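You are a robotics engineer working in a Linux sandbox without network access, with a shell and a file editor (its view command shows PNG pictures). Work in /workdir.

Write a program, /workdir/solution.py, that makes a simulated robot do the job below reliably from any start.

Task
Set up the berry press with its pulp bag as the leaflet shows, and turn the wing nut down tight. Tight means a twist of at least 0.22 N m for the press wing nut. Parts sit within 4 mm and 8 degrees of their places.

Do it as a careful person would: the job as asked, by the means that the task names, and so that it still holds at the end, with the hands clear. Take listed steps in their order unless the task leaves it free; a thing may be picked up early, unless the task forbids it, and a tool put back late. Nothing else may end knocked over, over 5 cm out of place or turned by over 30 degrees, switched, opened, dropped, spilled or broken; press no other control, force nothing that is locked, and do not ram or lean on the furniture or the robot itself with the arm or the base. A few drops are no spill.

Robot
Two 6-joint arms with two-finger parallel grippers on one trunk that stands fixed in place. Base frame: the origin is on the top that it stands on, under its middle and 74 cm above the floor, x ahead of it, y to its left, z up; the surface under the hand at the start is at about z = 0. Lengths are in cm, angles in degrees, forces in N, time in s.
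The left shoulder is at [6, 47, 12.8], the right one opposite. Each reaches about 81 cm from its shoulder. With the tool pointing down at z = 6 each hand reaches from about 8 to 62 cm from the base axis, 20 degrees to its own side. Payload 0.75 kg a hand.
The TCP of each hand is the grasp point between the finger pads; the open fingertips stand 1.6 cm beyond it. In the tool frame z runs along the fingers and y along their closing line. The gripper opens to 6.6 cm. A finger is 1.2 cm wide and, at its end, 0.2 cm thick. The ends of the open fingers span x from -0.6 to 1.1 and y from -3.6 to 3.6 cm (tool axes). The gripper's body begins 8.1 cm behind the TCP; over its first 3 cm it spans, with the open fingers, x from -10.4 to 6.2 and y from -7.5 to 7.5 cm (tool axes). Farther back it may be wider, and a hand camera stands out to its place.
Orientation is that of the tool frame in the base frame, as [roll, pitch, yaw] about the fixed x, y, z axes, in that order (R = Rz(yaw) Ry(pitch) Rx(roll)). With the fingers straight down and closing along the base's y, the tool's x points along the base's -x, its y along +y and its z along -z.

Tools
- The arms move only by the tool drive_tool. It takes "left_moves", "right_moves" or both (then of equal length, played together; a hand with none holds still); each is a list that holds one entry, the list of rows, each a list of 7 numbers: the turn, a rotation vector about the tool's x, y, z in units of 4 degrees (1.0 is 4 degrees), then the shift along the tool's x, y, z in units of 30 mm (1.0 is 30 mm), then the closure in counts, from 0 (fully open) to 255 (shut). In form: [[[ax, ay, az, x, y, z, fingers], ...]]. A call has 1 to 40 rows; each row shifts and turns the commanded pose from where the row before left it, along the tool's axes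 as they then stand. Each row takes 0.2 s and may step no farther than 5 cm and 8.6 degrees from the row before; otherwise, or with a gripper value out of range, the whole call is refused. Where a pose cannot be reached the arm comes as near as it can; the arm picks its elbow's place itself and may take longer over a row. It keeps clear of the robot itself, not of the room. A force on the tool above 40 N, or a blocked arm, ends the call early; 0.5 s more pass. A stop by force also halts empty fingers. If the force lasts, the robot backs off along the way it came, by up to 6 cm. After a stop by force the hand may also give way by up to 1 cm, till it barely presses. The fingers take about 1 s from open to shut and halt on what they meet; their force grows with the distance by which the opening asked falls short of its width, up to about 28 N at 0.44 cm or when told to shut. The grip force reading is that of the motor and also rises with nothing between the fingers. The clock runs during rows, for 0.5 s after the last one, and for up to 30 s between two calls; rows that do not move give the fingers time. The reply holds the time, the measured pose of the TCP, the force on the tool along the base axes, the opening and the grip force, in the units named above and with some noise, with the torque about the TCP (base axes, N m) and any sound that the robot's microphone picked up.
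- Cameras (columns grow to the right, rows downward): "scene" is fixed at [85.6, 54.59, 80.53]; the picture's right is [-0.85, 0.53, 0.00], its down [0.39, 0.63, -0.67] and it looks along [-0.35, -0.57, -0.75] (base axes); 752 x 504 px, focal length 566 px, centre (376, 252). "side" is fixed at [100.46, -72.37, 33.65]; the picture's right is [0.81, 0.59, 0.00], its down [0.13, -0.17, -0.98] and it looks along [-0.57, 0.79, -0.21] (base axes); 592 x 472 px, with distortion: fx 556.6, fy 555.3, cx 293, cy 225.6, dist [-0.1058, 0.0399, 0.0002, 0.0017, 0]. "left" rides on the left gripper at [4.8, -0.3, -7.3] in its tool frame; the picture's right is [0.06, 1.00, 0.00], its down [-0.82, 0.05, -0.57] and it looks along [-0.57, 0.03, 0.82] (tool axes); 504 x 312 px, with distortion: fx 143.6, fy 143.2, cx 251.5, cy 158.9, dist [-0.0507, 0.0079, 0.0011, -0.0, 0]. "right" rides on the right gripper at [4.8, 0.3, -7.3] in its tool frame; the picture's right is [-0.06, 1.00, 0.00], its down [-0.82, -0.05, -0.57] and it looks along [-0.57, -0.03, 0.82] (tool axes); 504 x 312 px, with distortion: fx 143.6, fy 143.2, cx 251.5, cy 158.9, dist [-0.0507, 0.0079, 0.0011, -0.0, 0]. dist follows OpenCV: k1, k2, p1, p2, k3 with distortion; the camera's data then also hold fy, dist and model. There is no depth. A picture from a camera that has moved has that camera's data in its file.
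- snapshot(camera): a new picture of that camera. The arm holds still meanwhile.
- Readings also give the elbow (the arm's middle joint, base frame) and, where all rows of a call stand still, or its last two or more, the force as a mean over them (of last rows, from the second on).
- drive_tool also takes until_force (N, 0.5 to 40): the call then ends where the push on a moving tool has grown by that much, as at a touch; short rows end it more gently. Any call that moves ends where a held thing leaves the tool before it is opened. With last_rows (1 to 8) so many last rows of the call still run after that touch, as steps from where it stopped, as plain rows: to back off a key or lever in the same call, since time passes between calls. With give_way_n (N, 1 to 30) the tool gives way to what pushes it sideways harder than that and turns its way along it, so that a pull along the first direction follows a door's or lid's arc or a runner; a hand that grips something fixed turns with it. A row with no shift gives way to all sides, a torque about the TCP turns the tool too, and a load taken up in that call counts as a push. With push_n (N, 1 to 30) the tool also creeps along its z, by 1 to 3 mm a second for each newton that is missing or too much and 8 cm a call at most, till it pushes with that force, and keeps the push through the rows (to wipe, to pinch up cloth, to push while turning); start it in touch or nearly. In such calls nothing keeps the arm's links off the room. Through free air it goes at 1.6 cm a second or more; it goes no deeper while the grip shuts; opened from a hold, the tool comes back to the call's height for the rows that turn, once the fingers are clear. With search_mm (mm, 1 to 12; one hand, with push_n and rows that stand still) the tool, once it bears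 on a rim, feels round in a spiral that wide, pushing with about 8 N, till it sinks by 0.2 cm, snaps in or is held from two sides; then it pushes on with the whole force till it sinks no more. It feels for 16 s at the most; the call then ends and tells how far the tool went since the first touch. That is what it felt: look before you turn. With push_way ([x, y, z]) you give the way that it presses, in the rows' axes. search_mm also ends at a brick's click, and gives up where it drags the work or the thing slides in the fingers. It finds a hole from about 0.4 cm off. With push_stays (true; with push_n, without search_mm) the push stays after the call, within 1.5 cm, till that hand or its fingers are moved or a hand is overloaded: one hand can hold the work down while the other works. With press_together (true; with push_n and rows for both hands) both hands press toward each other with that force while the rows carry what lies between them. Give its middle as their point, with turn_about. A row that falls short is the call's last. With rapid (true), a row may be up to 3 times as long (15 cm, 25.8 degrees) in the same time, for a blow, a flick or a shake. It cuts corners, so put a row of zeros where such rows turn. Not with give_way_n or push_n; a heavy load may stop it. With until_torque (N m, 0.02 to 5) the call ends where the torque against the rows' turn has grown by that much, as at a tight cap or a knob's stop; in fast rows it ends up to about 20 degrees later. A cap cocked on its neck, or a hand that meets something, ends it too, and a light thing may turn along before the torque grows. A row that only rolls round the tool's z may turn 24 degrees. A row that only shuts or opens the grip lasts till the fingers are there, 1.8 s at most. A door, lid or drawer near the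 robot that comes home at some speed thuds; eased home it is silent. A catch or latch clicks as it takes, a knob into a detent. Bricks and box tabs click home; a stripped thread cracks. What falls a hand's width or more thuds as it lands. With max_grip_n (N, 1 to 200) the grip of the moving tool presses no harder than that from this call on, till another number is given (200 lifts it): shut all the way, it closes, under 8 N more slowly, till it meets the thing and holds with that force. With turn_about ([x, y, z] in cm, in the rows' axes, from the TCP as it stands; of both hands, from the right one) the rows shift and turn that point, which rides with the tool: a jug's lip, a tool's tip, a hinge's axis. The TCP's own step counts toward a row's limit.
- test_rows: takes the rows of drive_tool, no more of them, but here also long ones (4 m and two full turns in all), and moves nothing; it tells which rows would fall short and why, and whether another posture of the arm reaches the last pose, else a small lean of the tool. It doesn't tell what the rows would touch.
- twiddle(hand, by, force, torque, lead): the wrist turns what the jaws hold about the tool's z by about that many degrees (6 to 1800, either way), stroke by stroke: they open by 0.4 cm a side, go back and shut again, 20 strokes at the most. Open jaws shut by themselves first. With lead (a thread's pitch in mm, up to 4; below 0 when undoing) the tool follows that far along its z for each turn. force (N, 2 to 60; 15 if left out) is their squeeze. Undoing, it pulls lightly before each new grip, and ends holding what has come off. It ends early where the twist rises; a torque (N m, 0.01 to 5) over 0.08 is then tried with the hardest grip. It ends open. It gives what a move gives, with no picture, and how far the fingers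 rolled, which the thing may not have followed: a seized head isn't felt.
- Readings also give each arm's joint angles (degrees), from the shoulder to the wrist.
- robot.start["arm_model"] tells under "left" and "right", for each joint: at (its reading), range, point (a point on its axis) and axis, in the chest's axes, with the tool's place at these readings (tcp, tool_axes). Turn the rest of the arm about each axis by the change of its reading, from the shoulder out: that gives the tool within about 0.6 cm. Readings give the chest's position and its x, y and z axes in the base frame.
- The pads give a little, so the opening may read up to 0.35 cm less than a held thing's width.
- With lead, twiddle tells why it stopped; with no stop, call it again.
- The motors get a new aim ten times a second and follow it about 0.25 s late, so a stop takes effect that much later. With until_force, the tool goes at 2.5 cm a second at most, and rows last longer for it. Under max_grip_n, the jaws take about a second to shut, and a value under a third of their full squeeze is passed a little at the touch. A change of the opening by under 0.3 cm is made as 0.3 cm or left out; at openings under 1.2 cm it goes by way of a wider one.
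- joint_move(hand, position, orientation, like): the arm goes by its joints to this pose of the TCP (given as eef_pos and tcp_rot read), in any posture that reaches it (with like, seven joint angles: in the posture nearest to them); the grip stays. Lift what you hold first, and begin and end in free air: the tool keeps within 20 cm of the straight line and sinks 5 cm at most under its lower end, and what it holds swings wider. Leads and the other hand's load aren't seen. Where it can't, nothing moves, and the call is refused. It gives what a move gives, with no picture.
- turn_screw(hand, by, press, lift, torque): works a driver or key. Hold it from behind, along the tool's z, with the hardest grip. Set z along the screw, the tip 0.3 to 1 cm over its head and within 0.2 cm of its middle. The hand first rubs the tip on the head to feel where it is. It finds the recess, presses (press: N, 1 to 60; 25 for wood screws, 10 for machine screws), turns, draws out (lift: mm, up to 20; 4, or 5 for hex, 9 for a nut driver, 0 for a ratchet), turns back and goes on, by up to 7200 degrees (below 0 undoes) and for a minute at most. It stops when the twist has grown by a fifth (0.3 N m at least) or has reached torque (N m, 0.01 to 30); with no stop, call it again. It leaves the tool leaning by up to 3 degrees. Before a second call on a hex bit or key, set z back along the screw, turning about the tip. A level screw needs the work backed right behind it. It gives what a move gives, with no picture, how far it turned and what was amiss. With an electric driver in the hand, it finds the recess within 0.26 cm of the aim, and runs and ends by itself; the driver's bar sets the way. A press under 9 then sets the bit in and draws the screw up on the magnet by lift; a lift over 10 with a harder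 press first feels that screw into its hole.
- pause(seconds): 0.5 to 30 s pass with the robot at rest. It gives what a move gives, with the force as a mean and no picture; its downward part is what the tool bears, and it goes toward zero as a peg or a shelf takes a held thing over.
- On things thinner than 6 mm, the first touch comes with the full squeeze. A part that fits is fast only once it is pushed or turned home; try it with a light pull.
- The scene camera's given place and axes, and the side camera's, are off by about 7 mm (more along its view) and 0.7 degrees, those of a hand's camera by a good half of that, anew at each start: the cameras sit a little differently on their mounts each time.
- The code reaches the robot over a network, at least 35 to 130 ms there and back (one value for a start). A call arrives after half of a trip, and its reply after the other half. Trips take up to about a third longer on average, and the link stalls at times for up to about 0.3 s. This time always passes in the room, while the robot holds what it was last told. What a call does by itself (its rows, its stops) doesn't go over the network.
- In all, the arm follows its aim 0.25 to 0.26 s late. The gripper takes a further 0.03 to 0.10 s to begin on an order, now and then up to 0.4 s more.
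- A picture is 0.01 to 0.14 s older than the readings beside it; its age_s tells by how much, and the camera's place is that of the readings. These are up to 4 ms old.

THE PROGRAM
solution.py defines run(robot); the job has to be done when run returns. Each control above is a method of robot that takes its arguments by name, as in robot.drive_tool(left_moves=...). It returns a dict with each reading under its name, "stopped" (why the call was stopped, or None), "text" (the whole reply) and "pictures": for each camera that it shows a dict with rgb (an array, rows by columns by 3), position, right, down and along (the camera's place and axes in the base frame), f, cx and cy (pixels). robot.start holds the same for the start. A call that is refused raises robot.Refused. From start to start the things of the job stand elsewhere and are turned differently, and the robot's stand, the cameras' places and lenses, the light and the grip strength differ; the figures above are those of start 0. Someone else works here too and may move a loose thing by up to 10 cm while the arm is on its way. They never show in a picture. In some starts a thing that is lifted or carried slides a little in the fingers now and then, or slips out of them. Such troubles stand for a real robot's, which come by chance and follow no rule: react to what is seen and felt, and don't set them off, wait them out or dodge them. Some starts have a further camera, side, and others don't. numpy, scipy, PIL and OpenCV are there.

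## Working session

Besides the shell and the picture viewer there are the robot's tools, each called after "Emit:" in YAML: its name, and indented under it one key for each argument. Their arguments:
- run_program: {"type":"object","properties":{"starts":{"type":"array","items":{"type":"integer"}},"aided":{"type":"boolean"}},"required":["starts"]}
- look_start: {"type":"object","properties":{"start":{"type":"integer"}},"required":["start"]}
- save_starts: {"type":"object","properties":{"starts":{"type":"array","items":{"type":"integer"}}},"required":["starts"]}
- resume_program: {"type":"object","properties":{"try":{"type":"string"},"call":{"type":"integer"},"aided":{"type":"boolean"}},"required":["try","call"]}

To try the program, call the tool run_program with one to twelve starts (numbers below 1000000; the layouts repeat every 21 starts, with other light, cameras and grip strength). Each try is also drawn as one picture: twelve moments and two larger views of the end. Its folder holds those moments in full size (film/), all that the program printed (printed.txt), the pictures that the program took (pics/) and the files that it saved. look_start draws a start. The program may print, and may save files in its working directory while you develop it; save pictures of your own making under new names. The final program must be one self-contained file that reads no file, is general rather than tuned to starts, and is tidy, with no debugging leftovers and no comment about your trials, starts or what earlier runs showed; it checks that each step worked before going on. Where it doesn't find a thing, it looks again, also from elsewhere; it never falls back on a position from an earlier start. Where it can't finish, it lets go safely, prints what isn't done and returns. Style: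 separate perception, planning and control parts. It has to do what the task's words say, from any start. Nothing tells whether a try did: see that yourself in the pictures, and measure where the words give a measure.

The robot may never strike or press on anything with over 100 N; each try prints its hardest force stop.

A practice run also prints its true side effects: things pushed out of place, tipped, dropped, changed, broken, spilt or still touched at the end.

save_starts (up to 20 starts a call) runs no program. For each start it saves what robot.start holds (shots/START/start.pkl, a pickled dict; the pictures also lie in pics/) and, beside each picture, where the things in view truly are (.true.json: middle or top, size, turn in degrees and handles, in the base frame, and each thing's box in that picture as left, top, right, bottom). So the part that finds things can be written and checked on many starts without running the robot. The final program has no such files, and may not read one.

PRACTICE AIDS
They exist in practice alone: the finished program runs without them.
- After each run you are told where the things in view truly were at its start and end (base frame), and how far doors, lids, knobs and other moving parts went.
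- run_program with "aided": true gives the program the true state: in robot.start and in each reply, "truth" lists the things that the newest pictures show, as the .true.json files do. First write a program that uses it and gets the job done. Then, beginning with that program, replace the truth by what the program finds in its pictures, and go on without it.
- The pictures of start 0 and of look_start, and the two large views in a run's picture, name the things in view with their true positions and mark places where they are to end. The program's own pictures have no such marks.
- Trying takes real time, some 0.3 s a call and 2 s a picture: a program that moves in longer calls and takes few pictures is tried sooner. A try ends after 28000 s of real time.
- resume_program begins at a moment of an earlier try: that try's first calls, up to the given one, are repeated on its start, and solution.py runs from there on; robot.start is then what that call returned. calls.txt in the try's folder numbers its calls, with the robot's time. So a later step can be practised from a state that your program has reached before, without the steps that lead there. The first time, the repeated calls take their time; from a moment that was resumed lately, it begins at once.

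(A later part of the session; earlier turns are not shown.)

Emit:
run_program:
  starts: [1023,1024,1026,500017,1012,98765]
  aided: true

```text
start 1023: the program ran to its end; ended at 1260 s after 1056 calls; force stops 0; side effects: none; picture: runs/050_start1023/film.png
truly, at the start (base frame, cm): berry press base middle [40.2, 0.1, 9.3], turned 83.0 degrees; drain grate middle [55.6, -11.6, 2.2], turned -6.0 degrees; berry pulp bag middle [51.5, -32.5, 2.9], turned -172.0 degrees; slatted press drum middle [35.9, -22.8, 4.4], turned 83.0 degrees; half-round press plate middle [35.1, 17.8, 2.5], turned 83.0 degrees; press block middle [38.4, 28.2, 1.9], turned -122.0 degrees; half-round press plate middle [45.2, 16.6, 2.5], turned -97.0 degrees; press block middle [64.7, 29.8, 1.9], turned 178.0 degrees; press yoke middle [56.0, 18.1, 2.2], turned 152.0 degrees; thrust ring middle [55.1, -1.5, 1.4], turned -87.0 degrees; press wing nut middle [55.0, 32.0, 2.3], turned -65.0 degrees; leaflet middle [18.5, 2.6, 14.2], turned 83.0 degrees; project board middle [34.7, 0.7, 0.5], turned 83.0 degrees
truly, at the end (base frame, cm): berry press base middle [40.2, 0.1, 9.3], turned 83.0 degrees; berry pulp bag middle [40.3, 0.0, 6.3], turned 149.0 degrees; slatted press drum middle [40.2, 0.2, 7.2], turned 69.0 degrees; half-round press plate middle [37.5, 0.4, 9.9], turned 83.0 degrees; press block middle [40.5, 2.3, 11.9], turned 83.0 degrees; half-round press plate middle [42.9, -0.2, 9.9], turned -97.0 degrees; press block middle [39.8, -1.9, 11.9], turned -97.0 degrees; press yoke middle [40.1, 0.2, 13.6], turned 83.0 degrees; thrust ring middle [40.1, 0.1, 15.4], turned -88.0 degrees; press wing nut middle [40.2, 0.1, 17.3], turned -128.0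 degrees; leaflet middle [18.5, 2.6, 14.2], turned 83.0 degrees; project board middle [34.7, 0.7, 0.5], turned 83.0 degrees
[1056] The press is set up and its wing nut is tight.

start 1024: the program ran to its end; ended at 1322 s after 1059 calls; force stops 0; side effects: none; picture: runs/050_start1024/film.png
truly, at the start (base frame, cm): berry press base middle [42.0, 1.0, 9.3], turned 94.0 degrees; drain grate middle [59.9, -10.0, 2.2], turned -148.0 degrees; berry pulp bag middle [57.8, -30.8, 2.9], turned 27.0 degrees; slatted press drum middle [41.3, -18.7, 4.4], turned 177.0 degrees; half-round press plate middle [33.6, 17.4, 2.5], turned 94.0 degrees; press block middle [38.0, 27.0, 1.9], turned 96.0 degrees; half-round press plate middle [44.9, 19.1, 2.5], turned -65.0 degrees; press block middle [34.9, 35.2, 1.8], turned 135.0 degrees; press yoke middle [60.9, 17.0, 2.2], turned -94.0 degrees; thrust ring middle [54.7, 1.0, 1.4], turned 0.0 degrees; press wing nut middle [60.1, 35.7, 2.3], turned -79.0 degrees; leaflet middle [20.2, -0.7, 14.2], turned 94.0 degrees; project board middle [36.6, 0.6, 0.5], turned 94.0 degrees
truly, at the end (base frame, cm): berry press base middle [42.0, 1.0, 9.3], turned 94.0 degrees; berry pulp bag middle [41.8, 1.2, 6.3], turned 61.0 degrees; slatted press drum middle [41.8, 1.0, 7.2], turned 88.0 degrees; half-round press plate middle [39.4, 0.7, 9.9], turned 94.0 degrees; press block middle [42.1, -1.2, 11.9], turned -87.0 degrees; half-round press plate middle [44.6, 1.0, 9.9], turned -86.0 degrees; press block middle [41.9, 3.0, 11.9], turned 94.0 degrees; press yoke middle [42.0, 0.9, 13.6], turned -86.0 degrees; thrust ring middle [42.0, 1.1, 15.4], turned 14.0 degrees; press wing nut middle [42.0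, 1.0, 17.3], turned -114.0 degrees; leaflet middle [20.2, -0.7, 14.2], turned 94.0 degrees; project board middle [36.6, 0.6, 0.5], turned 94.0 degrees
[684] Setback: the nut isn't where it was
[1059] The press is set up and its wing nut is tight.

start 1026: the program ran to its end; ended at 1319 s after 1127 calls; force stops 0; side effects: none; picture: runs/050_start1026/film.png
truly, at the start (base frame, cm): berry press base middle [43.2, 4.1, 9.3], turned 93.0 degrees; drain grate middle [60.9, 0.3, 2.2], turned -129.0 degrees; berry pulp bag middle [58.2, -27.7, 2.9], turned -89.0 degrees; slatted press drum middle [42.0, -15.6, 4.4], turned -113.0 degrees; half-round press plate middle [35.2, 20.7, 2.5], turned 93.0 degrees; press block middle [28.6, 29.7, 1.9], turned 93.0 degrees; half-round press plate middle [45.4, 21.3, 2.5], turned -87.0 degrees; press block middle [46.9, 38.0, 1.9], turned 136.0 degrees; press yoke middle [54.8, 22.5, 2.2], turned -142.0 degrees; thrust ring middle [46.4, 30.4, 1.4], turned 54.0 degrees; press wing nut middle [60.0, 37.7, 2.3], turned -99.0 degrees; leaflet middle [21.4, 2.9, 14.2], turned 93.0 degrees; project board middle [37.7, 3.8, 0.5], turned 93.0 degrees
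truly, at the end (base frame, cm): berry press base middle [43.1, 4.1, 9.3], turned 91.0 degrees; berry pulp bag middle [43.0, 4.0, 6.3], turned -82.0 degrees; slatted press drum middle [43.0, 4.0, 7.2], turned 175.0 degrees; half-round press plate middle [40.3, 4.0, 9.9], turned 91.0 degrees; press block middle [43.0, 2.1, 11.9], turned -88.0 degrees; half-round press plate middle [45.7, 4.2, 9.9], turned -88.0 degrees; press block middle [42.9, 6.2, 11.9], turned -88.0 degrees; press yoke middle [43.0, 4.0, 13.6], turned -88.0 degrees; thrust ring middle [43.1, 4.1, 15.4], turned 4.0 degrees; press wing nut middle [43.1, 4.1, 17.3], turned -110.0 degrees; project board middle [37.7, 3.8, 0.5], turned 93.0 degrees; leaflet middle [21.4, 2.9, 14.2], turned 93.0 degrees
[1127] The press is set up and its wing nut is tight.

start 500017: the program ran to its end; ended at 1555 s after 1313 calls; force stops 0; side effects: none; picture: runs/050_start500017/film.png
truly, at the start (base frame, cm): berry press base middle [42.9, -2.3, 9.3], turned 87.0 degrees; drain grate middle [58.0, -14.7, 2.2], turned -82.0 degrees; berry pulp bag middle [52.6, -36.7, 2.9], turned 95.0 degrees; slatted press drum middle [38.3, -23.1, 4.4], turned 87.0 degrees; half-round press plate middle [36.7, 15.0, 2.5], turned 87.0 degrees; press block middle [42.2, 23.9, 1.9], turned 89.0 degrees; half-round press plate middle [49.9, 14.8, 2.5], turned 113.0 degrees; press block middle [34.3, 27.0, 1.9], turned 5.0 degrees; press yoke middle [60.6, 18.4, 2.2], turned -47.0 degrees; thrust ring middle [64.9, 3.0, 1.1], turned -39.0 degrees; press wing nut middle [53.5, 34.0, 1.3], turned 40.0 degrees; leaflet middle [21.0, -1.2, 14.2], turned 87.0 degrees; project board middle [37.4,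 -2.0, 0.5], turned 87.0 degrees
truly, at the end (base frame, cm): berry press base middle [42.7, -1.5, 9.3], turned 86.0 degrees; berry pulp bag middle [42.9, -1.5, 6.3], turned 75.0 degrees; slatted press drum middle [42.7, -1.4, 7.2], turned 77.0 degrees; half-round press plate middle [45.5, -1.7, 9.9], turned -94.0 degrees; press block middle [42.6, -3.6, 11.9], turned 86.0 degrees; half-round press plate middle [40.1, -1.3, 9.9], turned 86.0 degrees; press block middle [42.9, 0.7, 11.9], turned 86.0 degrees; press yoke middle [42.8, -1.4, 13.6], turned -94.0 degrees; thrust ring middle [42.8, -1.5, 15.4], turned -126.0 degrees; press wing nut middle [42.7, -1.5, 17.3], turned -128.0 degrees; project board middle [37.4, -2.0, 0.5], turned 87.0 degrees; leaflet middle [21.0, -1.1, 14.2], turned 87.0 degrees
[316]  find plate True was 0.01 moved 7.3 [17.4 -2.8 -0.1] tilt 0
[316]     match 0.72 err 0.5 true tilt 0 z 2.5
[316] Setback: the plate isn't where it was
[712] Setback: the left hand is blocked
[1313] The press is set up and its wing nut is tight.

start 1012: the program ran to its end; ended at 1996 s after 1609 calls; force stops 0; side effects: none; picture: runs/050_start1012/film.png
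truly, at the start (base frame, cm): berry press base middle [41.3, -1.9, 9.3], turned 91.0 degrees; drain grate middle [54.9, -13.2, 2.2], turned 91.0 degrees; berry pulp bag middle [58.1, -27.9, 2.9], turned -178.0 degrees; slatted press drum middle [38.1, -23.0, 4.4], turned 91.0 degrees; half-round press plate middle [33.9, 14.9, 2.5], turned 91.0 degrees; press block middle [38.9, 24.2, 1.9], turned 93.0 degrees; half-round press plate middle [44.1, 15.1, 2.5], turned -89.0 degrees; press block middle [57.8, 23.3, 1.9], turned 91.0 degrees; press yoke middle [60.0, 16.6, 2.2], turned -136.0 degrees; thrust ring middle [54.8, -3.2, 1.4], turned -38.0 degrees; press wing nut middle [55.2, 27.8, 2.3], turned 173.0 degrees; leaflet middle [19.4, -2.3, 14.2], turned 91.0 degrees; project board middle [35.8, -2.0, 0.5], turned 91.0 degrees
truly, at the end (base frame, cm): berry press base middle [41.3, -2.0, 9.3], turned 91.0 degrees; berry pulp bag middle [41.3, -2.0, 6.3], turned -95.0 degrees; slatted press drum middle [41.3, -1.9, 7.2], turned 46.0 degrees; half-round press plate middle [38.7, -2.0, 9.9], turned 91.0 degrees; press block middle [41.4, 0.1, 11.9], turned -89.0 degrees; half-round press plate middle [44.0, -1.9, 9.9], turned -89.0 degrees; press block middle [41.3, -4.1, 11.9], turned -89.0 degrees; press yoke middle [41.3, -2.0, 13.6], turned -90.0 degrees; thrust ring middle [41.4, -2.1, 15.4], turned -54.0 degrees; press wing nut middle [41.3, -2.0, 17.3], turned 52.0 degrees; project board middle [35.8, -2.1, 0.5], turned 91.0 degrees; leaflet middle [19.4, -2.3, 14.2], turned 91.0 degrees
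[765] Setback: the right hand is blocked
[801] Setback: the right hand is blocked
[828]     match 0.31 err 0.5 true tilt 0 z 13.6
[842] Setback: the right hand is blocked
[880] Setback: the right hand is blocked
[920] Setback: the right hand is blocked
[952] Setback: the right hand is blocked
[980]     match 0.34 err 0.5 true tilt 0 z 13.6
[1002] Setback: the right hand is blocked
[1025]     match 0.37 err 0.5 true tilt 0 z 13.6
[1039] Setback: the right hand is blocked
[1071] Setback: the right hand is blocked
[1113] Setback: the right hand is blocked
[1145] Setback: the right hand is blocked
[1609] The press is set up and its wing nut is tight.

start 98765: the program ran to its end; ended at 1250 s after 1026 calls; force stops 0; side effects: none; picture: runs/050_start98765/film.png
truly, at the start (base frame, cm): berry press base middle [39.8, -0.5, 9.3], turned 84.0 degrees; drain grate middle [51.9, -13.4, 2.2], turned 84.0 degrees; berry pulp bag middle [48.4, -35.5, 2.9], turned -170.0 degrees; slatted press drum middle [34.0, -21.0, 4.4], turned 84.0 degrees; half-round press plate middle [34.6, 17.2, 2.5], turned 84.0 degrees; press block middle [40.7, 25.8, 1.9], turned 86.0 degrees; half-round press plate middle [45.2, 34.6, 2.3], turned -102.0 degrees; press block middle [58.0, 20.3, 1.9], turned 90.0 degrees; press yoke middle [46.8, 17.0, 2.2], turned -101.0 degrees; thrust ring middle [58.7, -1.0, 1.4], turned -81.0 degrees; press wing nut middle [56.2, 33.7, 1.8], turned -76.0 degrees; leaflet middle [18.0, 2.0, 14.2], turned 84.0 degrees; project board middle [34.3, 0.1, 0.5], turned 84.0 degrees
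truly, at the end (base frame, cm): berry press base middle [39.8, -0.5, 9.3], turned 83.0 degrees; berry pulp bag middle [39.8, -0.5, 6.3], turned 37.0 degrees; slatted press drum middle [39.9, -0.5, 7.2], turned -1.0 degrees; half-round press plate middle [42.5, -0.7, 9.9], turned -97.0 degrees; press block middle [39.6, -2.5, 11.9], turned -96.0 degrees; half-round press plate middle [37.2, -0.1, 9.9], turned 83.0 degrees; press block middle [40.1, 1.7, 11.9], turned 84.0 degrees; press yoke middle [39.8, -0.5, 13.6], turned -96.0 degrees; thrust ring middle [39.8, -0.6, 15.4], turned -59.0 degrees; press wing nut middle [39.8, -0.5, 17.3], turned -116.0 degrees; leaflet middle [18.1, 2.0, 14.2], turned 84.0 degrees; project board middle [34.3, 0.1, 0.5], turned 84.0 degrees
[1026] The press is set up and its wing nut is tight.
```

```bash
cd /workdir && export OMP_NUM_THREADS=1 OPENBLAS_NUM_THREADS=1; cat tl.py | head -40; python tl.py 050_start1012 640 1230 ring yoke | grep -E "#" | cut -c1-100 | head -40; python tl.py 050_start1012 735 766 ring yoke | cut -c1-250
```

```text
"""tl.py run from to : timeline"""
from dev import *
L=loadlog(sys.argv[1]); a,b=(int(sys.argv[2]),int(sys.argv[3])) if len(sys.argv)>3 else (0,0); opt=sys.argv[4] if len(sys.argv)>4 else ''
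KINDS=[t.kind for t in World(Still(0)).things]; truth=[]
class TT:
    def __init__(s,k,T): s.kind,s.mesh,s.T=k,k.mesh,T
for i,(name,k,d) in enumerate(L):
    if name!='note':
        if 'left_force' in d: last=d
        if d.get('truth') and (name=='start' or k['camera']=='scene'): truth=d['truth']
        if 'text' in d and (not b or a<=d['n']<=b): print(d['n'],'  >>',[l for l in d['text'].split('\n') if not l.startswith(('left','right','chest','time'))])
        continue
    if k=='print' and (not b or a<=d['n']<=b): print(d['n'],'#',d['text'])
    if not a<=d['n']<=b: continue
    if k=='drive':
        s=d['side']; e=apply(d['tool'],PINCH)-apply(d['want'],PINCH)
        print(d['n'],s[0],apply(d['tool'],PINCH) if not d['held'] else d['held'][0][:3,3],'lag',e,'F',np.round(last[s+'_force']).astype(int),'w',last[s+'_gripper_width'],*(['M',last[s+'_moment'],np.degrees(twist_between(d['want'],d['tool'])[3:])] if 'M' in opt else []))
    if k=='look':
        o=''
        for kind,(T,known,holder,m) in zip(KINDS,d['things']):
            if known and (holder or kind.name in opt): o+=f" {kind.name} {m and round(m,2)} {T[:3,3]} tilt {tilt_of(T):.1f}"+(f" err {error(TT(kind,T),truth)}" if truth and any(v[1]=='scene' for v in d['views']) else '')
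        print(d['n'],'LOOK',[v[1] for v in d['views']],o)
646 # carry ring right cost 0.8 skew 0 base lean 54
658 # lower ring right cost 0.2 skew 0 base lean 60
765 # Setback: the right hand is blocked
765 # recover
769 # carry ring right cost 1.9 skew 0 board lean 61
773 # lower ring right cost 1.9 skew 0 board lean 61
787 # carry ring right cost 0.2 skew 0 base lean 61
795 # lower ring right cost 0.2 skew 0 base lean 60
801 # Setback: the right hand is blocked
801 # recover
805 # carry ring right cost 1.9 skew 0 board lean 61
818 # lower ring right cost 0.2 skew 0 base lean 61
828 #  find yoke True was 0.31 moved 0.0 [-0.   0.  11.5] tilt 0
828 #     match 0.31 err 0.5 true tilt 0 z 13.6
832 # carry ring right cost 0.2 skew 0 base lean 61
836 # lower ring right cost 0.2 skew 0 base lean 61
842 # Setback: the right hand is blocked
842 # recover
846 # carry ring right cost 1.8 skew 0 board lean 48
850 # lower ring right cost 1.8 skew 0 board lean 48
870 # carry ring right cost 0.4 skew 0 base lean 47
874 # lower ring right cost 0.4 skew 0 base lean 47
880 # Setback: the right hand is blocked
880 # recover
884 # carry ring right cost 1.8 skew 0 board lean 54
888 # lower ring right cost 1.8 skew 0 board lean 54
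902 # carry ring right cost 0.4 skew 0 base lean 52
914 # lower ring right cost 0.2 skew 0 base lean 61
920 # Setback: the right hand is blocked
920 # recover
924 # carry ring right cost 1.8 skew 0 board lean 48
928 # lower ring right cost 1.8 skew 0 board lean 48
942 # carry ring right cost 0.5 skew 0 base lean 47
946 # lower ring right cost 0.5 skew 0 base lean 47
952 # Setback: the right hand is blocked
952 # recover
956 # carry ring right cost 1.9 skew 0 board lean 61
964 # lower ring right cost 0.2 skew 0 base lean 61
980 #  find yoke True was 0.34 moved 0.0 [-0.   0.  11.4] tilt 0
980 #     match 0.34 err 0.5 true tilt 0 z 13.6
735 r [40.45 -1.59 16.32] lag [-0.24  0.19  0.57] F [2 5 8] w 3.02
736 r [40.45 -1.59 16.31] lag [-0.24  0.19  0.7 ] F [-4  3  6] w 3.02
737 r [40.45 -1.59 16.31] lag [-0.24  0.19  0.71] F [2 5 7] w 3.02
740 LOOK ['right', 'scene', 'side']  ring 0.53 [40.67 -1.71 16.38] tilt 1.5 err [ -0.63   0.27  -0.22   0.   -11.48]
741 r [40.73 -1.92 16.52] lag [-0.08  0.15 -0.35] F [ 0  6 -8] w 3.02
742 r [40.7  -1.91 16.76] lag [-0.11  0.16 -0.11] F [-2  5 -6] w 3.02
743 r [40.68 -1.93 16.88] lag [-0.13  0.14  0.01] F [ 6 10 -4] w 3.02
744 r [40.67 -1.93 16.91] lag [-0.14  0.14  0.04] F [ 5 11 -4] w 3.02
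745 r [40.67 -1.93 16.91] lag [-0.14  0.14  0.04] F [ 8 13 -4] w 3.02
746 r [40.69 -1.92 16.97] lag [-0.12  0.15  0.09] F [ 2 10 -4] w 3.02
747 r [40.69 -1.93 16.98] lag [-0.12  0.14  0.1 ] F [-1  7 -4] w 3.02
748 r [40.69 -1.93 16.98] lag [-0.12  0.14  0.1 ] F [0 7 0] w 3.02
749 r [40.7  -1.93 16.98] lag [-0.11  0.14  0.1 ] F [-1  7  2] w 3.02
750 r [40.68 -1.9  16.96] lag [-0.14  0.17  0.08] F [-3  6  2] w 3.02
751 r [40.68 -1.9  16.96] lag [-0.14  0.17  0.08] F [-4  6  3] w 3.02
752 r [40.68 -1.89 16.96] lag [-0.13  0.18  0.25] F [0 6 5] w 3.02
753 r [40.68 -1.88 16.96] lag [-0.13  0.18  0.5 ] F [0 6 5] w 3.02
754 r [40.68 -1.88 16.87] lag [-0.14  0.18  0.62] F [0 7 6] w 3.02
755 r [40.68 -1.87 16.84] lag [-0.14  0.18  0.68] F [1 7 6] w 3.02
756 r [40.68 -1.87 16.82] lag [-0.14  0.18  0.69] F [ 4 10  5] w 3.02
759 LOOK ['right', 'scene', 'side']  ring 0.48 [40.63 -1.73 16.82] tilt 0.6 err [ -0.66   0.37  -0.28   0.   -12.35]
760 r [42.03 -2.74 17.44] lag [ 1.08 -0.94  0.13] F [ 8  6 -2] w 3.02
761 r [41.9  -2.59 17.4 ] lag [ 0.95 -0.78  0.09] F [-1  0 -1] w 3.02
762 r [41.5  -2.32 17.42] lag [ 0.56 -0.51  0.11] F [-7 -5  0] w 3.02
763 r [41.37 -2.29 17.33] lag [ 0.44 -0.48  0.02] F [-10  -8  -1] w 3.02
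764 r [41.36 -2.29 17.33] lag [ 0.43 -0.48  0.02] F [-11  -9  -2] w 3.02
765 r [42.23 -3.2  17.16] lag [ 0.86 -0.91 -0.17] F [ 2  1 -2] w 3.02
765 # Setback: the right hand is blocked
765 # recover
766 r [43.32 -4.41 21.35] lag [ 1.06 -1.19 -0.29] F [ 5  3 -4] w 3.02
```

```bash
cd /workdir && export OMP_NUM_THREADS=1 OPENBLAS_NUM_THREADS=1; python mv.py 050; python ck.py 050;  python tl.py 050_start500017 600 1000 ring | grep -E "#" | cut -c1-100 | head -40
```

```text
050_start1012 
050_start1023 
050_start1024 
050_start1026 1070-1119 [stroke False z] base 0.1/-2
050_start500017 787-804 [lower ring left] base 0.3/0; 804-836 [lower ring left] base 0.3/-1
050_start98765 
050_start1012  gr 0.03 ba 0.00 dr 0.10 pl 0.06 pl 0.09 bl 0.14 bl 0.04 yo 0.06 ri 0.17 nu 0.01 | grasps 12 air 1 setb 11 finds 3 strokes 13 True z 14.91
050_start1023  ba 0.14 dr 0.10 pl 0.09 pl 0.09 bl 0.12 bl 0.17 yo 0.15 ri 0.14 nu 0.01 | grasps 11 air 0 setb 0 finds 0 strokes 14 True z 14.97
050_start1024  gr 0.03 ba 0.28 dr 0.20 pl 0.12 pl 0.19 bl 0.12 bl 0.11 yo 0.12 ri 0.14 nu 0.01 | grasps 11 air 0 setb 1 finds 1 strokes 13 True z 14.96
050_start1026  ba 0.14 dr 0.14 pl 0.18 pl 0.06 bl 0.17 bl 0.16 yo 0.15 ri 0.10 nu 0.01 | grasps 12 air 0 setb 0 finds 0 strokes 13 True z 14.93
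050_start500017  gr 0.10 ba 0.20 dr 0.10 pl 0.18 pl 0.03 bl 0.05 bl 0.12 yo 0.15 ri 0.14 nu 0.01 | grasps 14 air 2 setb 2 finds 1 strokes 15 True z 14.95
050_start98765  gr 0.10 ba 0.00 dr 0.10 pl 0.15 pl 0.08 bl 0.10 bl 0.12 yo 0.06 ri 0.14 nu 0.01 | grasps 10 air 0 setb 0 finds 0 strokes 17 True z 14.95
624 # release yoke left cost 1.2 skew 0 base lean 36
636 # grasp ring left cost 2.2 skew 0 base lean 72
657 # carry ring left cost 2.2 skew 0 base lean 72
665 # lower ring left cost 0.5 skew 0 base lean 69
712 # Setback: the left hand is blocked
712 # recover
724 # carry ring left cost 0.2 skew 0 base lean 65
728 # lower ring left cost 0.2 skew 0 base lean 65
871 # release ring left cost 0.2 skew 0 base lean 65
883 # grasp nut left cost 7.7 skew 0 base AIR lean 57
901 # carry nut left cost 7.7 skew 0 base AIR lean 57
905 # grasp nut right cost 7.6 skew 0 base lean 27
928 # lower nut right cost 7.6 skew 0 base lean 27
951 # release nut right cost 7.6 skew 0 base lean 27
963 # tighten
984 # stroke False z 15.88
```

```bash
cd /workdir && export OMP_NUM_THREADS=1 OPENBLAS_NUM_THREADS=1; python tl.py 050_start1012 615 1240 ring | grep -E "LOOK|#" | sed "s/\['right', 'scene', 'side'\]//" | cut -c1-140 | head -70; echo; python tl.py 050_start500017 636 875 ring | grep -E "LOOK|#" | sed "s/\['left', 'scene', 'side'\]//" | cut -c1-140; cat show.py | head -30
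```

```text
618 LOOK ['left', 'scene', 'side']  ring 0.76 [54.38 -3.17  0.9 ] tilt 0.3 err [-0.42  0.02 -0.    0.    0.29] yoke 0.44 [40.71 -1.86 12.42]
618 # release yoke left cost 1.7 skew 0 base lean 27
624 LOOK ['left', 'scene', 'side']  ring 0.75 [54.38 -3.17  0.9 ] tilt 0.3 err [-0.42  0.02 -0.    0.    0.29]
630 LOOK ['scene', 'side', 'left', 'right']  ring 0.75 [54.38 -3.17  0.9 ] tilt 0.3 err [-0.42  0.03 -0.    0.    0.29]
630 # grasp ring right cost 0.8 skew 0 base lean 54
635 LOOK   ring 0.53 [54.38 -3.18  0.9 ] tilt 0.3 err [-0.41  0.01  0.    0.    0.27]
638 LOOK ['right']  ring 0.39 [54.4  -3.18  0.9 ] tilt 0.3
642 LOOK ['right']  ring 0.38 [54.45 -3.09  0.79] tilt 5.7
646 LOOK   ring 0.36 [54.25 -3.25  3.85] tilt 0.3 err [-0.45  0.05 -0.15  0.   -0.65]
646 # carry ring right cost 0.8 skew 0 base lean 54
650 LOOK   ring 0.57 [40.54 -1.59 18.74] tilt 6.2 err [-0.77  0.46 -0.06  0.    5.24]
654 LOOK   ring 0.55 [40.54 -1.42 18.91] tilt 0.5 err [-1.06  0.88 -0.09  0.   -4.53]
658 LOOK   ring 0.52 [40.67 -1.83 19.  ] tilt 0.5 err [-1.12  0.87 -0.1   0.   -4.52]
658 # lower ring right cost 0.2 skew 0 base lean 60
664 LOOK   ring 0.54 [40.82 -1.9  18.38] tilt 0.2 err [-1.08  0.8  -0.12  0.   -5.85]
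685 LOOK   ring 0.59 [41.16 -2.3  17.25] tilt 0.4 err [ -0.84   0.5   -0.35   0.   -12.59]
698 LOOK   ring 0.55 [40.85 -2.04 17.27] tilt 0.7 err [ -0.74   0.35  -0.33   0.   -13.28]
720 LOOK   ring 0.49 [40.41 -1.57 16.25] tilt 0.6 err [ -0.89   0.42  -0.35   0.   -13.38]
740 LOOK   ring 0.53 [40.67 -1.71 16.38] tilt 1.5 err [ -0.63   0.27  -0.22   0.   -11.48]
759 LOOK   ring 0.48 [40.63 -1.73 16.82] tilt 0.6 err [ -0.66   0.37  -0.28   0.   -12.35]
765 # Setback: the right hand is blocked
765 # recover
769 LOOK   ring 0.57 [43.35 -4.36 21.46] tilt 1.7 err [-0.66  0.55 -0.34  0.   -9.34]
769 # carry ring right cost 1.9 skew 0 board lean 61
773 LOOK   ring 0.55 [ 50.06 -33.57   4.16] tilt 1.4 err [ -0.55   0.13  -0.24   0.   -10.61]
773 # lower ring right cost 1.9 skew 0 board lean 61
783 LOOK ['scene', 'side', 'left', 'right']  ring 0.56 [ 50.33 -33.68   3.63] tilt 0.7 err [ -0.57   0.12  -0.27   0.   -11.28]
787 LOOK   ring 0.54 [ 50.34 -35.06   7.19] tilt 12.2 err [-0.44  0.04  0.08  0.    0.16]
787 # carry ring right cost 0.2 skew 0 base lean 61
791 LOOK   ring 0.53 [41.76 -2.39 18.85] tilt 13.0 err [-0.65  0.82 -0.56  0.   12.03]
795 LOOK   ring 0.56 [41.86 -3.37 19.03] tilt 2.7 err [-0.82  0.55 -0.27  0.   -9.28]
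795 # lower ring right cost 0.2 skew 0 base lean 60
801 # Setback: the right hand is blocked
801 # recover
805 LOOK   ring 0.56 [43.22 -4.58 22.65] tilt 1.8 err [-0.79  0.53 -0.25  0.   -9.24]
805 # carry ring right cost 1.9 skew 0 board lean 61
809 LOOK   ring 0.58 [ 50.31 -33.7    4.53] tilt 11.6 err [-0.47  0.01  0.02  0.   -0.35]
814 LOOK   ring 0.54 [41.79 -2.4  18.57] tilt 13.0 err [-0.62  0.71 -0.55  0.   13.02]
818 LOOK   ring 0.52 [41.98 -3.38 19.09] tilt 2.0 err [ -0.61   0.43  -0.31   0.   -10.03]
818 # lower ring right cost 0.2 skew 0 base lean 61
828 LOOK ['scene', 'side', 'left', 'right']  ring 0.49 [42.22 -3.32 18.34] tilt 0.7 err [ -0.58   0.48  -0.26   0.   -11.3 ]
828 #  find yoke True was 0.31 moved 0.0 [-0.   0.  11.5] tilt 0
828 #     match 0.31 err 0.5 true tilt 0 z 13.6
832 LOOK   ring 0.45 [43.2  -4.46 22.5 ] tilt 2.3 err [-0.61  0.56 -0.3   0.   -8.72]
832 # carry ring right cost 0.2 skew 0 base lean 61
836 LOOK   ring 0.44 [41.94 -3.24 19.2 ] tilt 0.9 err [ -0.56   0.36  -0.3    0.   -12.1 ]
836 # lower ring right cost 0.2 skew 0 base lean 61
842 # Setback: the right hand is blocked
842 # recover
846 LOOK   ring 0.5 [43.38 -4.83 22.84] tilt 11.9 err [-0.53  0.17  0.03  0.   -0.08]
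846 # carry ring right cost 1.8 skew 0 board lean 48
850 LOOK   ring 0.57 [ 59.47 -24.68   4.23] tilt 0.3 err [-0.43  0.12  0.03  0.   -0.68]
850 # lower ring right cost 1.8 skew 0 board lean 48
866 LOOK ['scene', 'side', 'left', 'right']  ring 0.56 [ 59.53 -25.05   3.59] tilt 0.9 err [-0.36  0.06 -0.01  0.   -1.13]
870 LOOK   ring 0.56 [ 59.78 -26.77   6.85] tilt 1.6 err [-0.4   0.04  0.05  0.   -0.42]
870 # carry ring right cost 0.4 skew 0 base lean 47
874 LOOK   ring 0.36 [41.95 -3.19 19.54] tilt 5.7 err [-0.47 -0.04 -0.06  0.    3.74]
874 # lower ring right cost 0.4 skew 0 base lean 47
880 # Setback: the right hand is blocked
880 # recover
884 LOOK   ring 0.34 [43.31 -4.44 22.95] tilt 3.4 err [-0.5   0.19 -0.05  0.    1.43]
884 # carry ring right cost 1.8 skew 0 board lean 54
888 LOOK   ring 0.6 [ 59.39 -24.7    4.41] tilt 0.7 err [-0.41  0.1   0.01  0.   -4.32]
888 # lower ring right cost 1.8 skew 0 board lean 54
898 LOOK ['scene', 'side', 'left', 'right']  ring 0.56 [ 59.53 -24.94   3.47] tilt 0.4 err [-0.47  0.06 -0.03  0.   -3.57]
902 LOOK   ring 0.63 [ 59.8  -26.63   6.71] tilt 2.3 err [-0.41  0.05  0.    0.   -1.69]
902 # carry ring right cost 0.4 skew 0 base lean 52
906 LOOK   ring 0.56 [41.71 -2.64 18.41] tilt 12.9 err [-0.73  0.67 -0.5   0.   11.89]
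910 LOOK   ring 0.61 [42.23 -3.47 19.24] tilt 2.5 err [-0.55  0.34 -0.26  0.   -9.48]
914 LOOK   ring 0.45 [41.92 -3.02 19.12] tilt 1.5 err [ -0.47   0.39  -0.18   0.   -10.46]

636 LOOK ['scene', 'side', 'left', 'right']  ring 0.72 [65.22  2.79  0.64] tilt 25.0 err [ 0.53 -0.22 -0.01  0.   -0.05]
636 # grasp ring left cost 2.2 skew 0 base lean 72
641 LOOK   ring 0.72 [65.26  2.81  0.66] tilt 24.0 err [ 0.56 -0.21  0.01  0.   -0.99]
645 LOOK ['left']  ring 0.6 [65.28  2.81  0.67] tilt 23.6
653 LOOK ['left']  ring 0.38 [65.37  2.84  0.63] tilt 23.5
657 LOOK   ring 0.55 [65.47  2.9   3.78] tilt 18.5 err [ 0.53 -0.2   0.05  0.   -5.48]
657 # carry ring left cost 2.2 skew 0 base lean 72
661 LOOK   ring 0.47 [43.39 -2.69 19.16] tilt 3.5 err [ 0.3  -0.72  0.16  0.   -2.51]
665 LOOK   ring 0.49 [43.1  -2.45 19.22] tilt 2.7 err [-0.01 -0.77  0.22  0.   -0.34]
665 # lower ring left cost 0.5 skew 0 base lean 69
669 LOOK   ring 0.45 [43.36 -2.32 18.58] tilt 0.1 err [ 0.06 -0.83  0.18  0.   -0.93]
688 LOOK   ring 0.5 [43.61 -1.84 17.71] tilt 2.7 err [ 0.32 -0.12  0.01  0.    1.66]
706 LOOK   ring 0.43 [43.13 -2.84 15.08] tilt 3.3 err [ 0.25 -0.52  0.18  0.    1.27]
712 # Setback: the left hand is blocked
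712 # recover
716 LOOK   ring 0.52 [42.62 -3.38 19.02] tilt 2.2 err [-0.18 -1.16  0.22  0.   -2.85]
720 LOOK ['scene', 'side', 'left', 'right']  ring 0.54 [42.62 -3.38 19.03] tilt 2.2 err [-0.18 -1.16  0.23  0.   -2.8 ]
724 LOOK   ring 0.53 [42.65 -3.4  20.36] tilt 2.1 err [-0.26 -1.18  0.26  0.   -2.91]
724 # carry ring left cost 0.2 skew 0 base lean 65
728 LOOK   ring 0.54 [43.42 -2.22 19.  ] tilt 1.4 err [ 0.21 -1.23  0.2   0.   -5.56]
728 # lower ring left cost 0.2 skew 0 base lean 65
732 LOOK   ring 0.5 [43.31 -2.43 18.55] tilt 0.5 err [ 0.2  -1.23  0.35  0.   -5.51]
746 LOOK   ring 0.56 [43.49 -1.68 17.78] tilt 3.8 err [ 0.31 -0.45  0.08  0.    1.75]
768 LOOK   ring 0.63 [43.2  -2.53 17.63] tilt 3.4 err [ 0.4  -0.4   0.13  0.    1.39]
788 LOOK   ring 0.55 [43.24 -2.61 15.86] tilt 1.7 err [ 0.34 -0.4   0.06  0.    0.66]
805 LOOK   ring 0.57 [43.07 -2.51 16.39] tilt 0.4 err [ 0.37 -0.61 -0.01  0.    0.38]
837 LOOK   ring 0.58 [43.08 -2.13 14.9 ] tilt 0.6 err [ 0.38 -0.54  0.    0.    0.64]
871 LOOK   ring 0.65 [43.14 -1.53 14.88] tilt 2.2 err [ 0.43 -0.15 -0.02  0.    1.21]
871 # release ring left cost 0.2 skew 0 base lean 65
"""show.py run n,n,n [scale] [size]: overlays for the snapshots with these call numbers (n or n:camera = the next look from n on)"""
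from dev import *
L=loadlog(sys.argv[1]); sc=float(sys.argv[3]) if len(sys.argv)>3 else 2; size=int(sys.argv[4]) if len(sys.argv)>4 else 240
KINDS=[t.kind for t in World(Still(0)).things]; calls={d['n']:d for name,k,d in L if name!='note'}; ims=[]; labels=[]
for a in sys.argv[2].split(','):
    n,_,cam=a.partition(':'); side='left'
    for name,k,d in L:
        if k=='drive': side=d['side']
        vs=[v for v in d['views'] if v[0]>=int(n) and (not cam or v[1].startswith(cam) or cam=='h' and v[1] in('left','right'))] if k=='look' else []
        if vs: break
    if not vs: continue
    n,c,T=vs[0]; v=View(pic(calls[n]['pictures'][c]),[T]); B=[Body(kind.mesh,[t[0]],kind is not BOARD) for kind,t in zip(KINDS,d['things']) if t[1]]
    for H,wd in d['hands'].values(): B+=[Body(PALM,[H],False)]+[Body(m,[H@pose((0,s*wd/2,0))],m is FINGERS[s][0]) for s in (1,-1) for m in FINGERS[s]]
    if size==0: ims.append(draw(v,B,sc))
    elif c in d['hands']: ims.append(draw(v,B,sc,(252-size/2,max(0,120-size/2),size,size),gain=1.2))
    else: ims.append(draw(v,B,sc*1.5,around(v,d['hands'][side][0][:3,3]-2*UP,size/1.5),gain=1.2))
    labels.append(f'{n} {c}')
mont(ims,'tmp/a.png',max(1,min(len(ims),int(1600/ims[0].shape[1]))),1.0,labels)
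```

```bash
cd /workdir && export OMP_NUM_THREADS=1 OPENBLAS_NUM_THREADS=1; python show.py 050_start1012 642:h,644:h,648:h,662:h,662:sc,662:si,785:h,789:h,793:h,872:h,872:sc,872:si 4 100 && cp tmp/a.png tmp/b.png; python show.py 050_start500017 653:h,655:h,659:h,667:h,667:sc,667:si,730:h,730:sc 4 100
```

```text
(no output)
```

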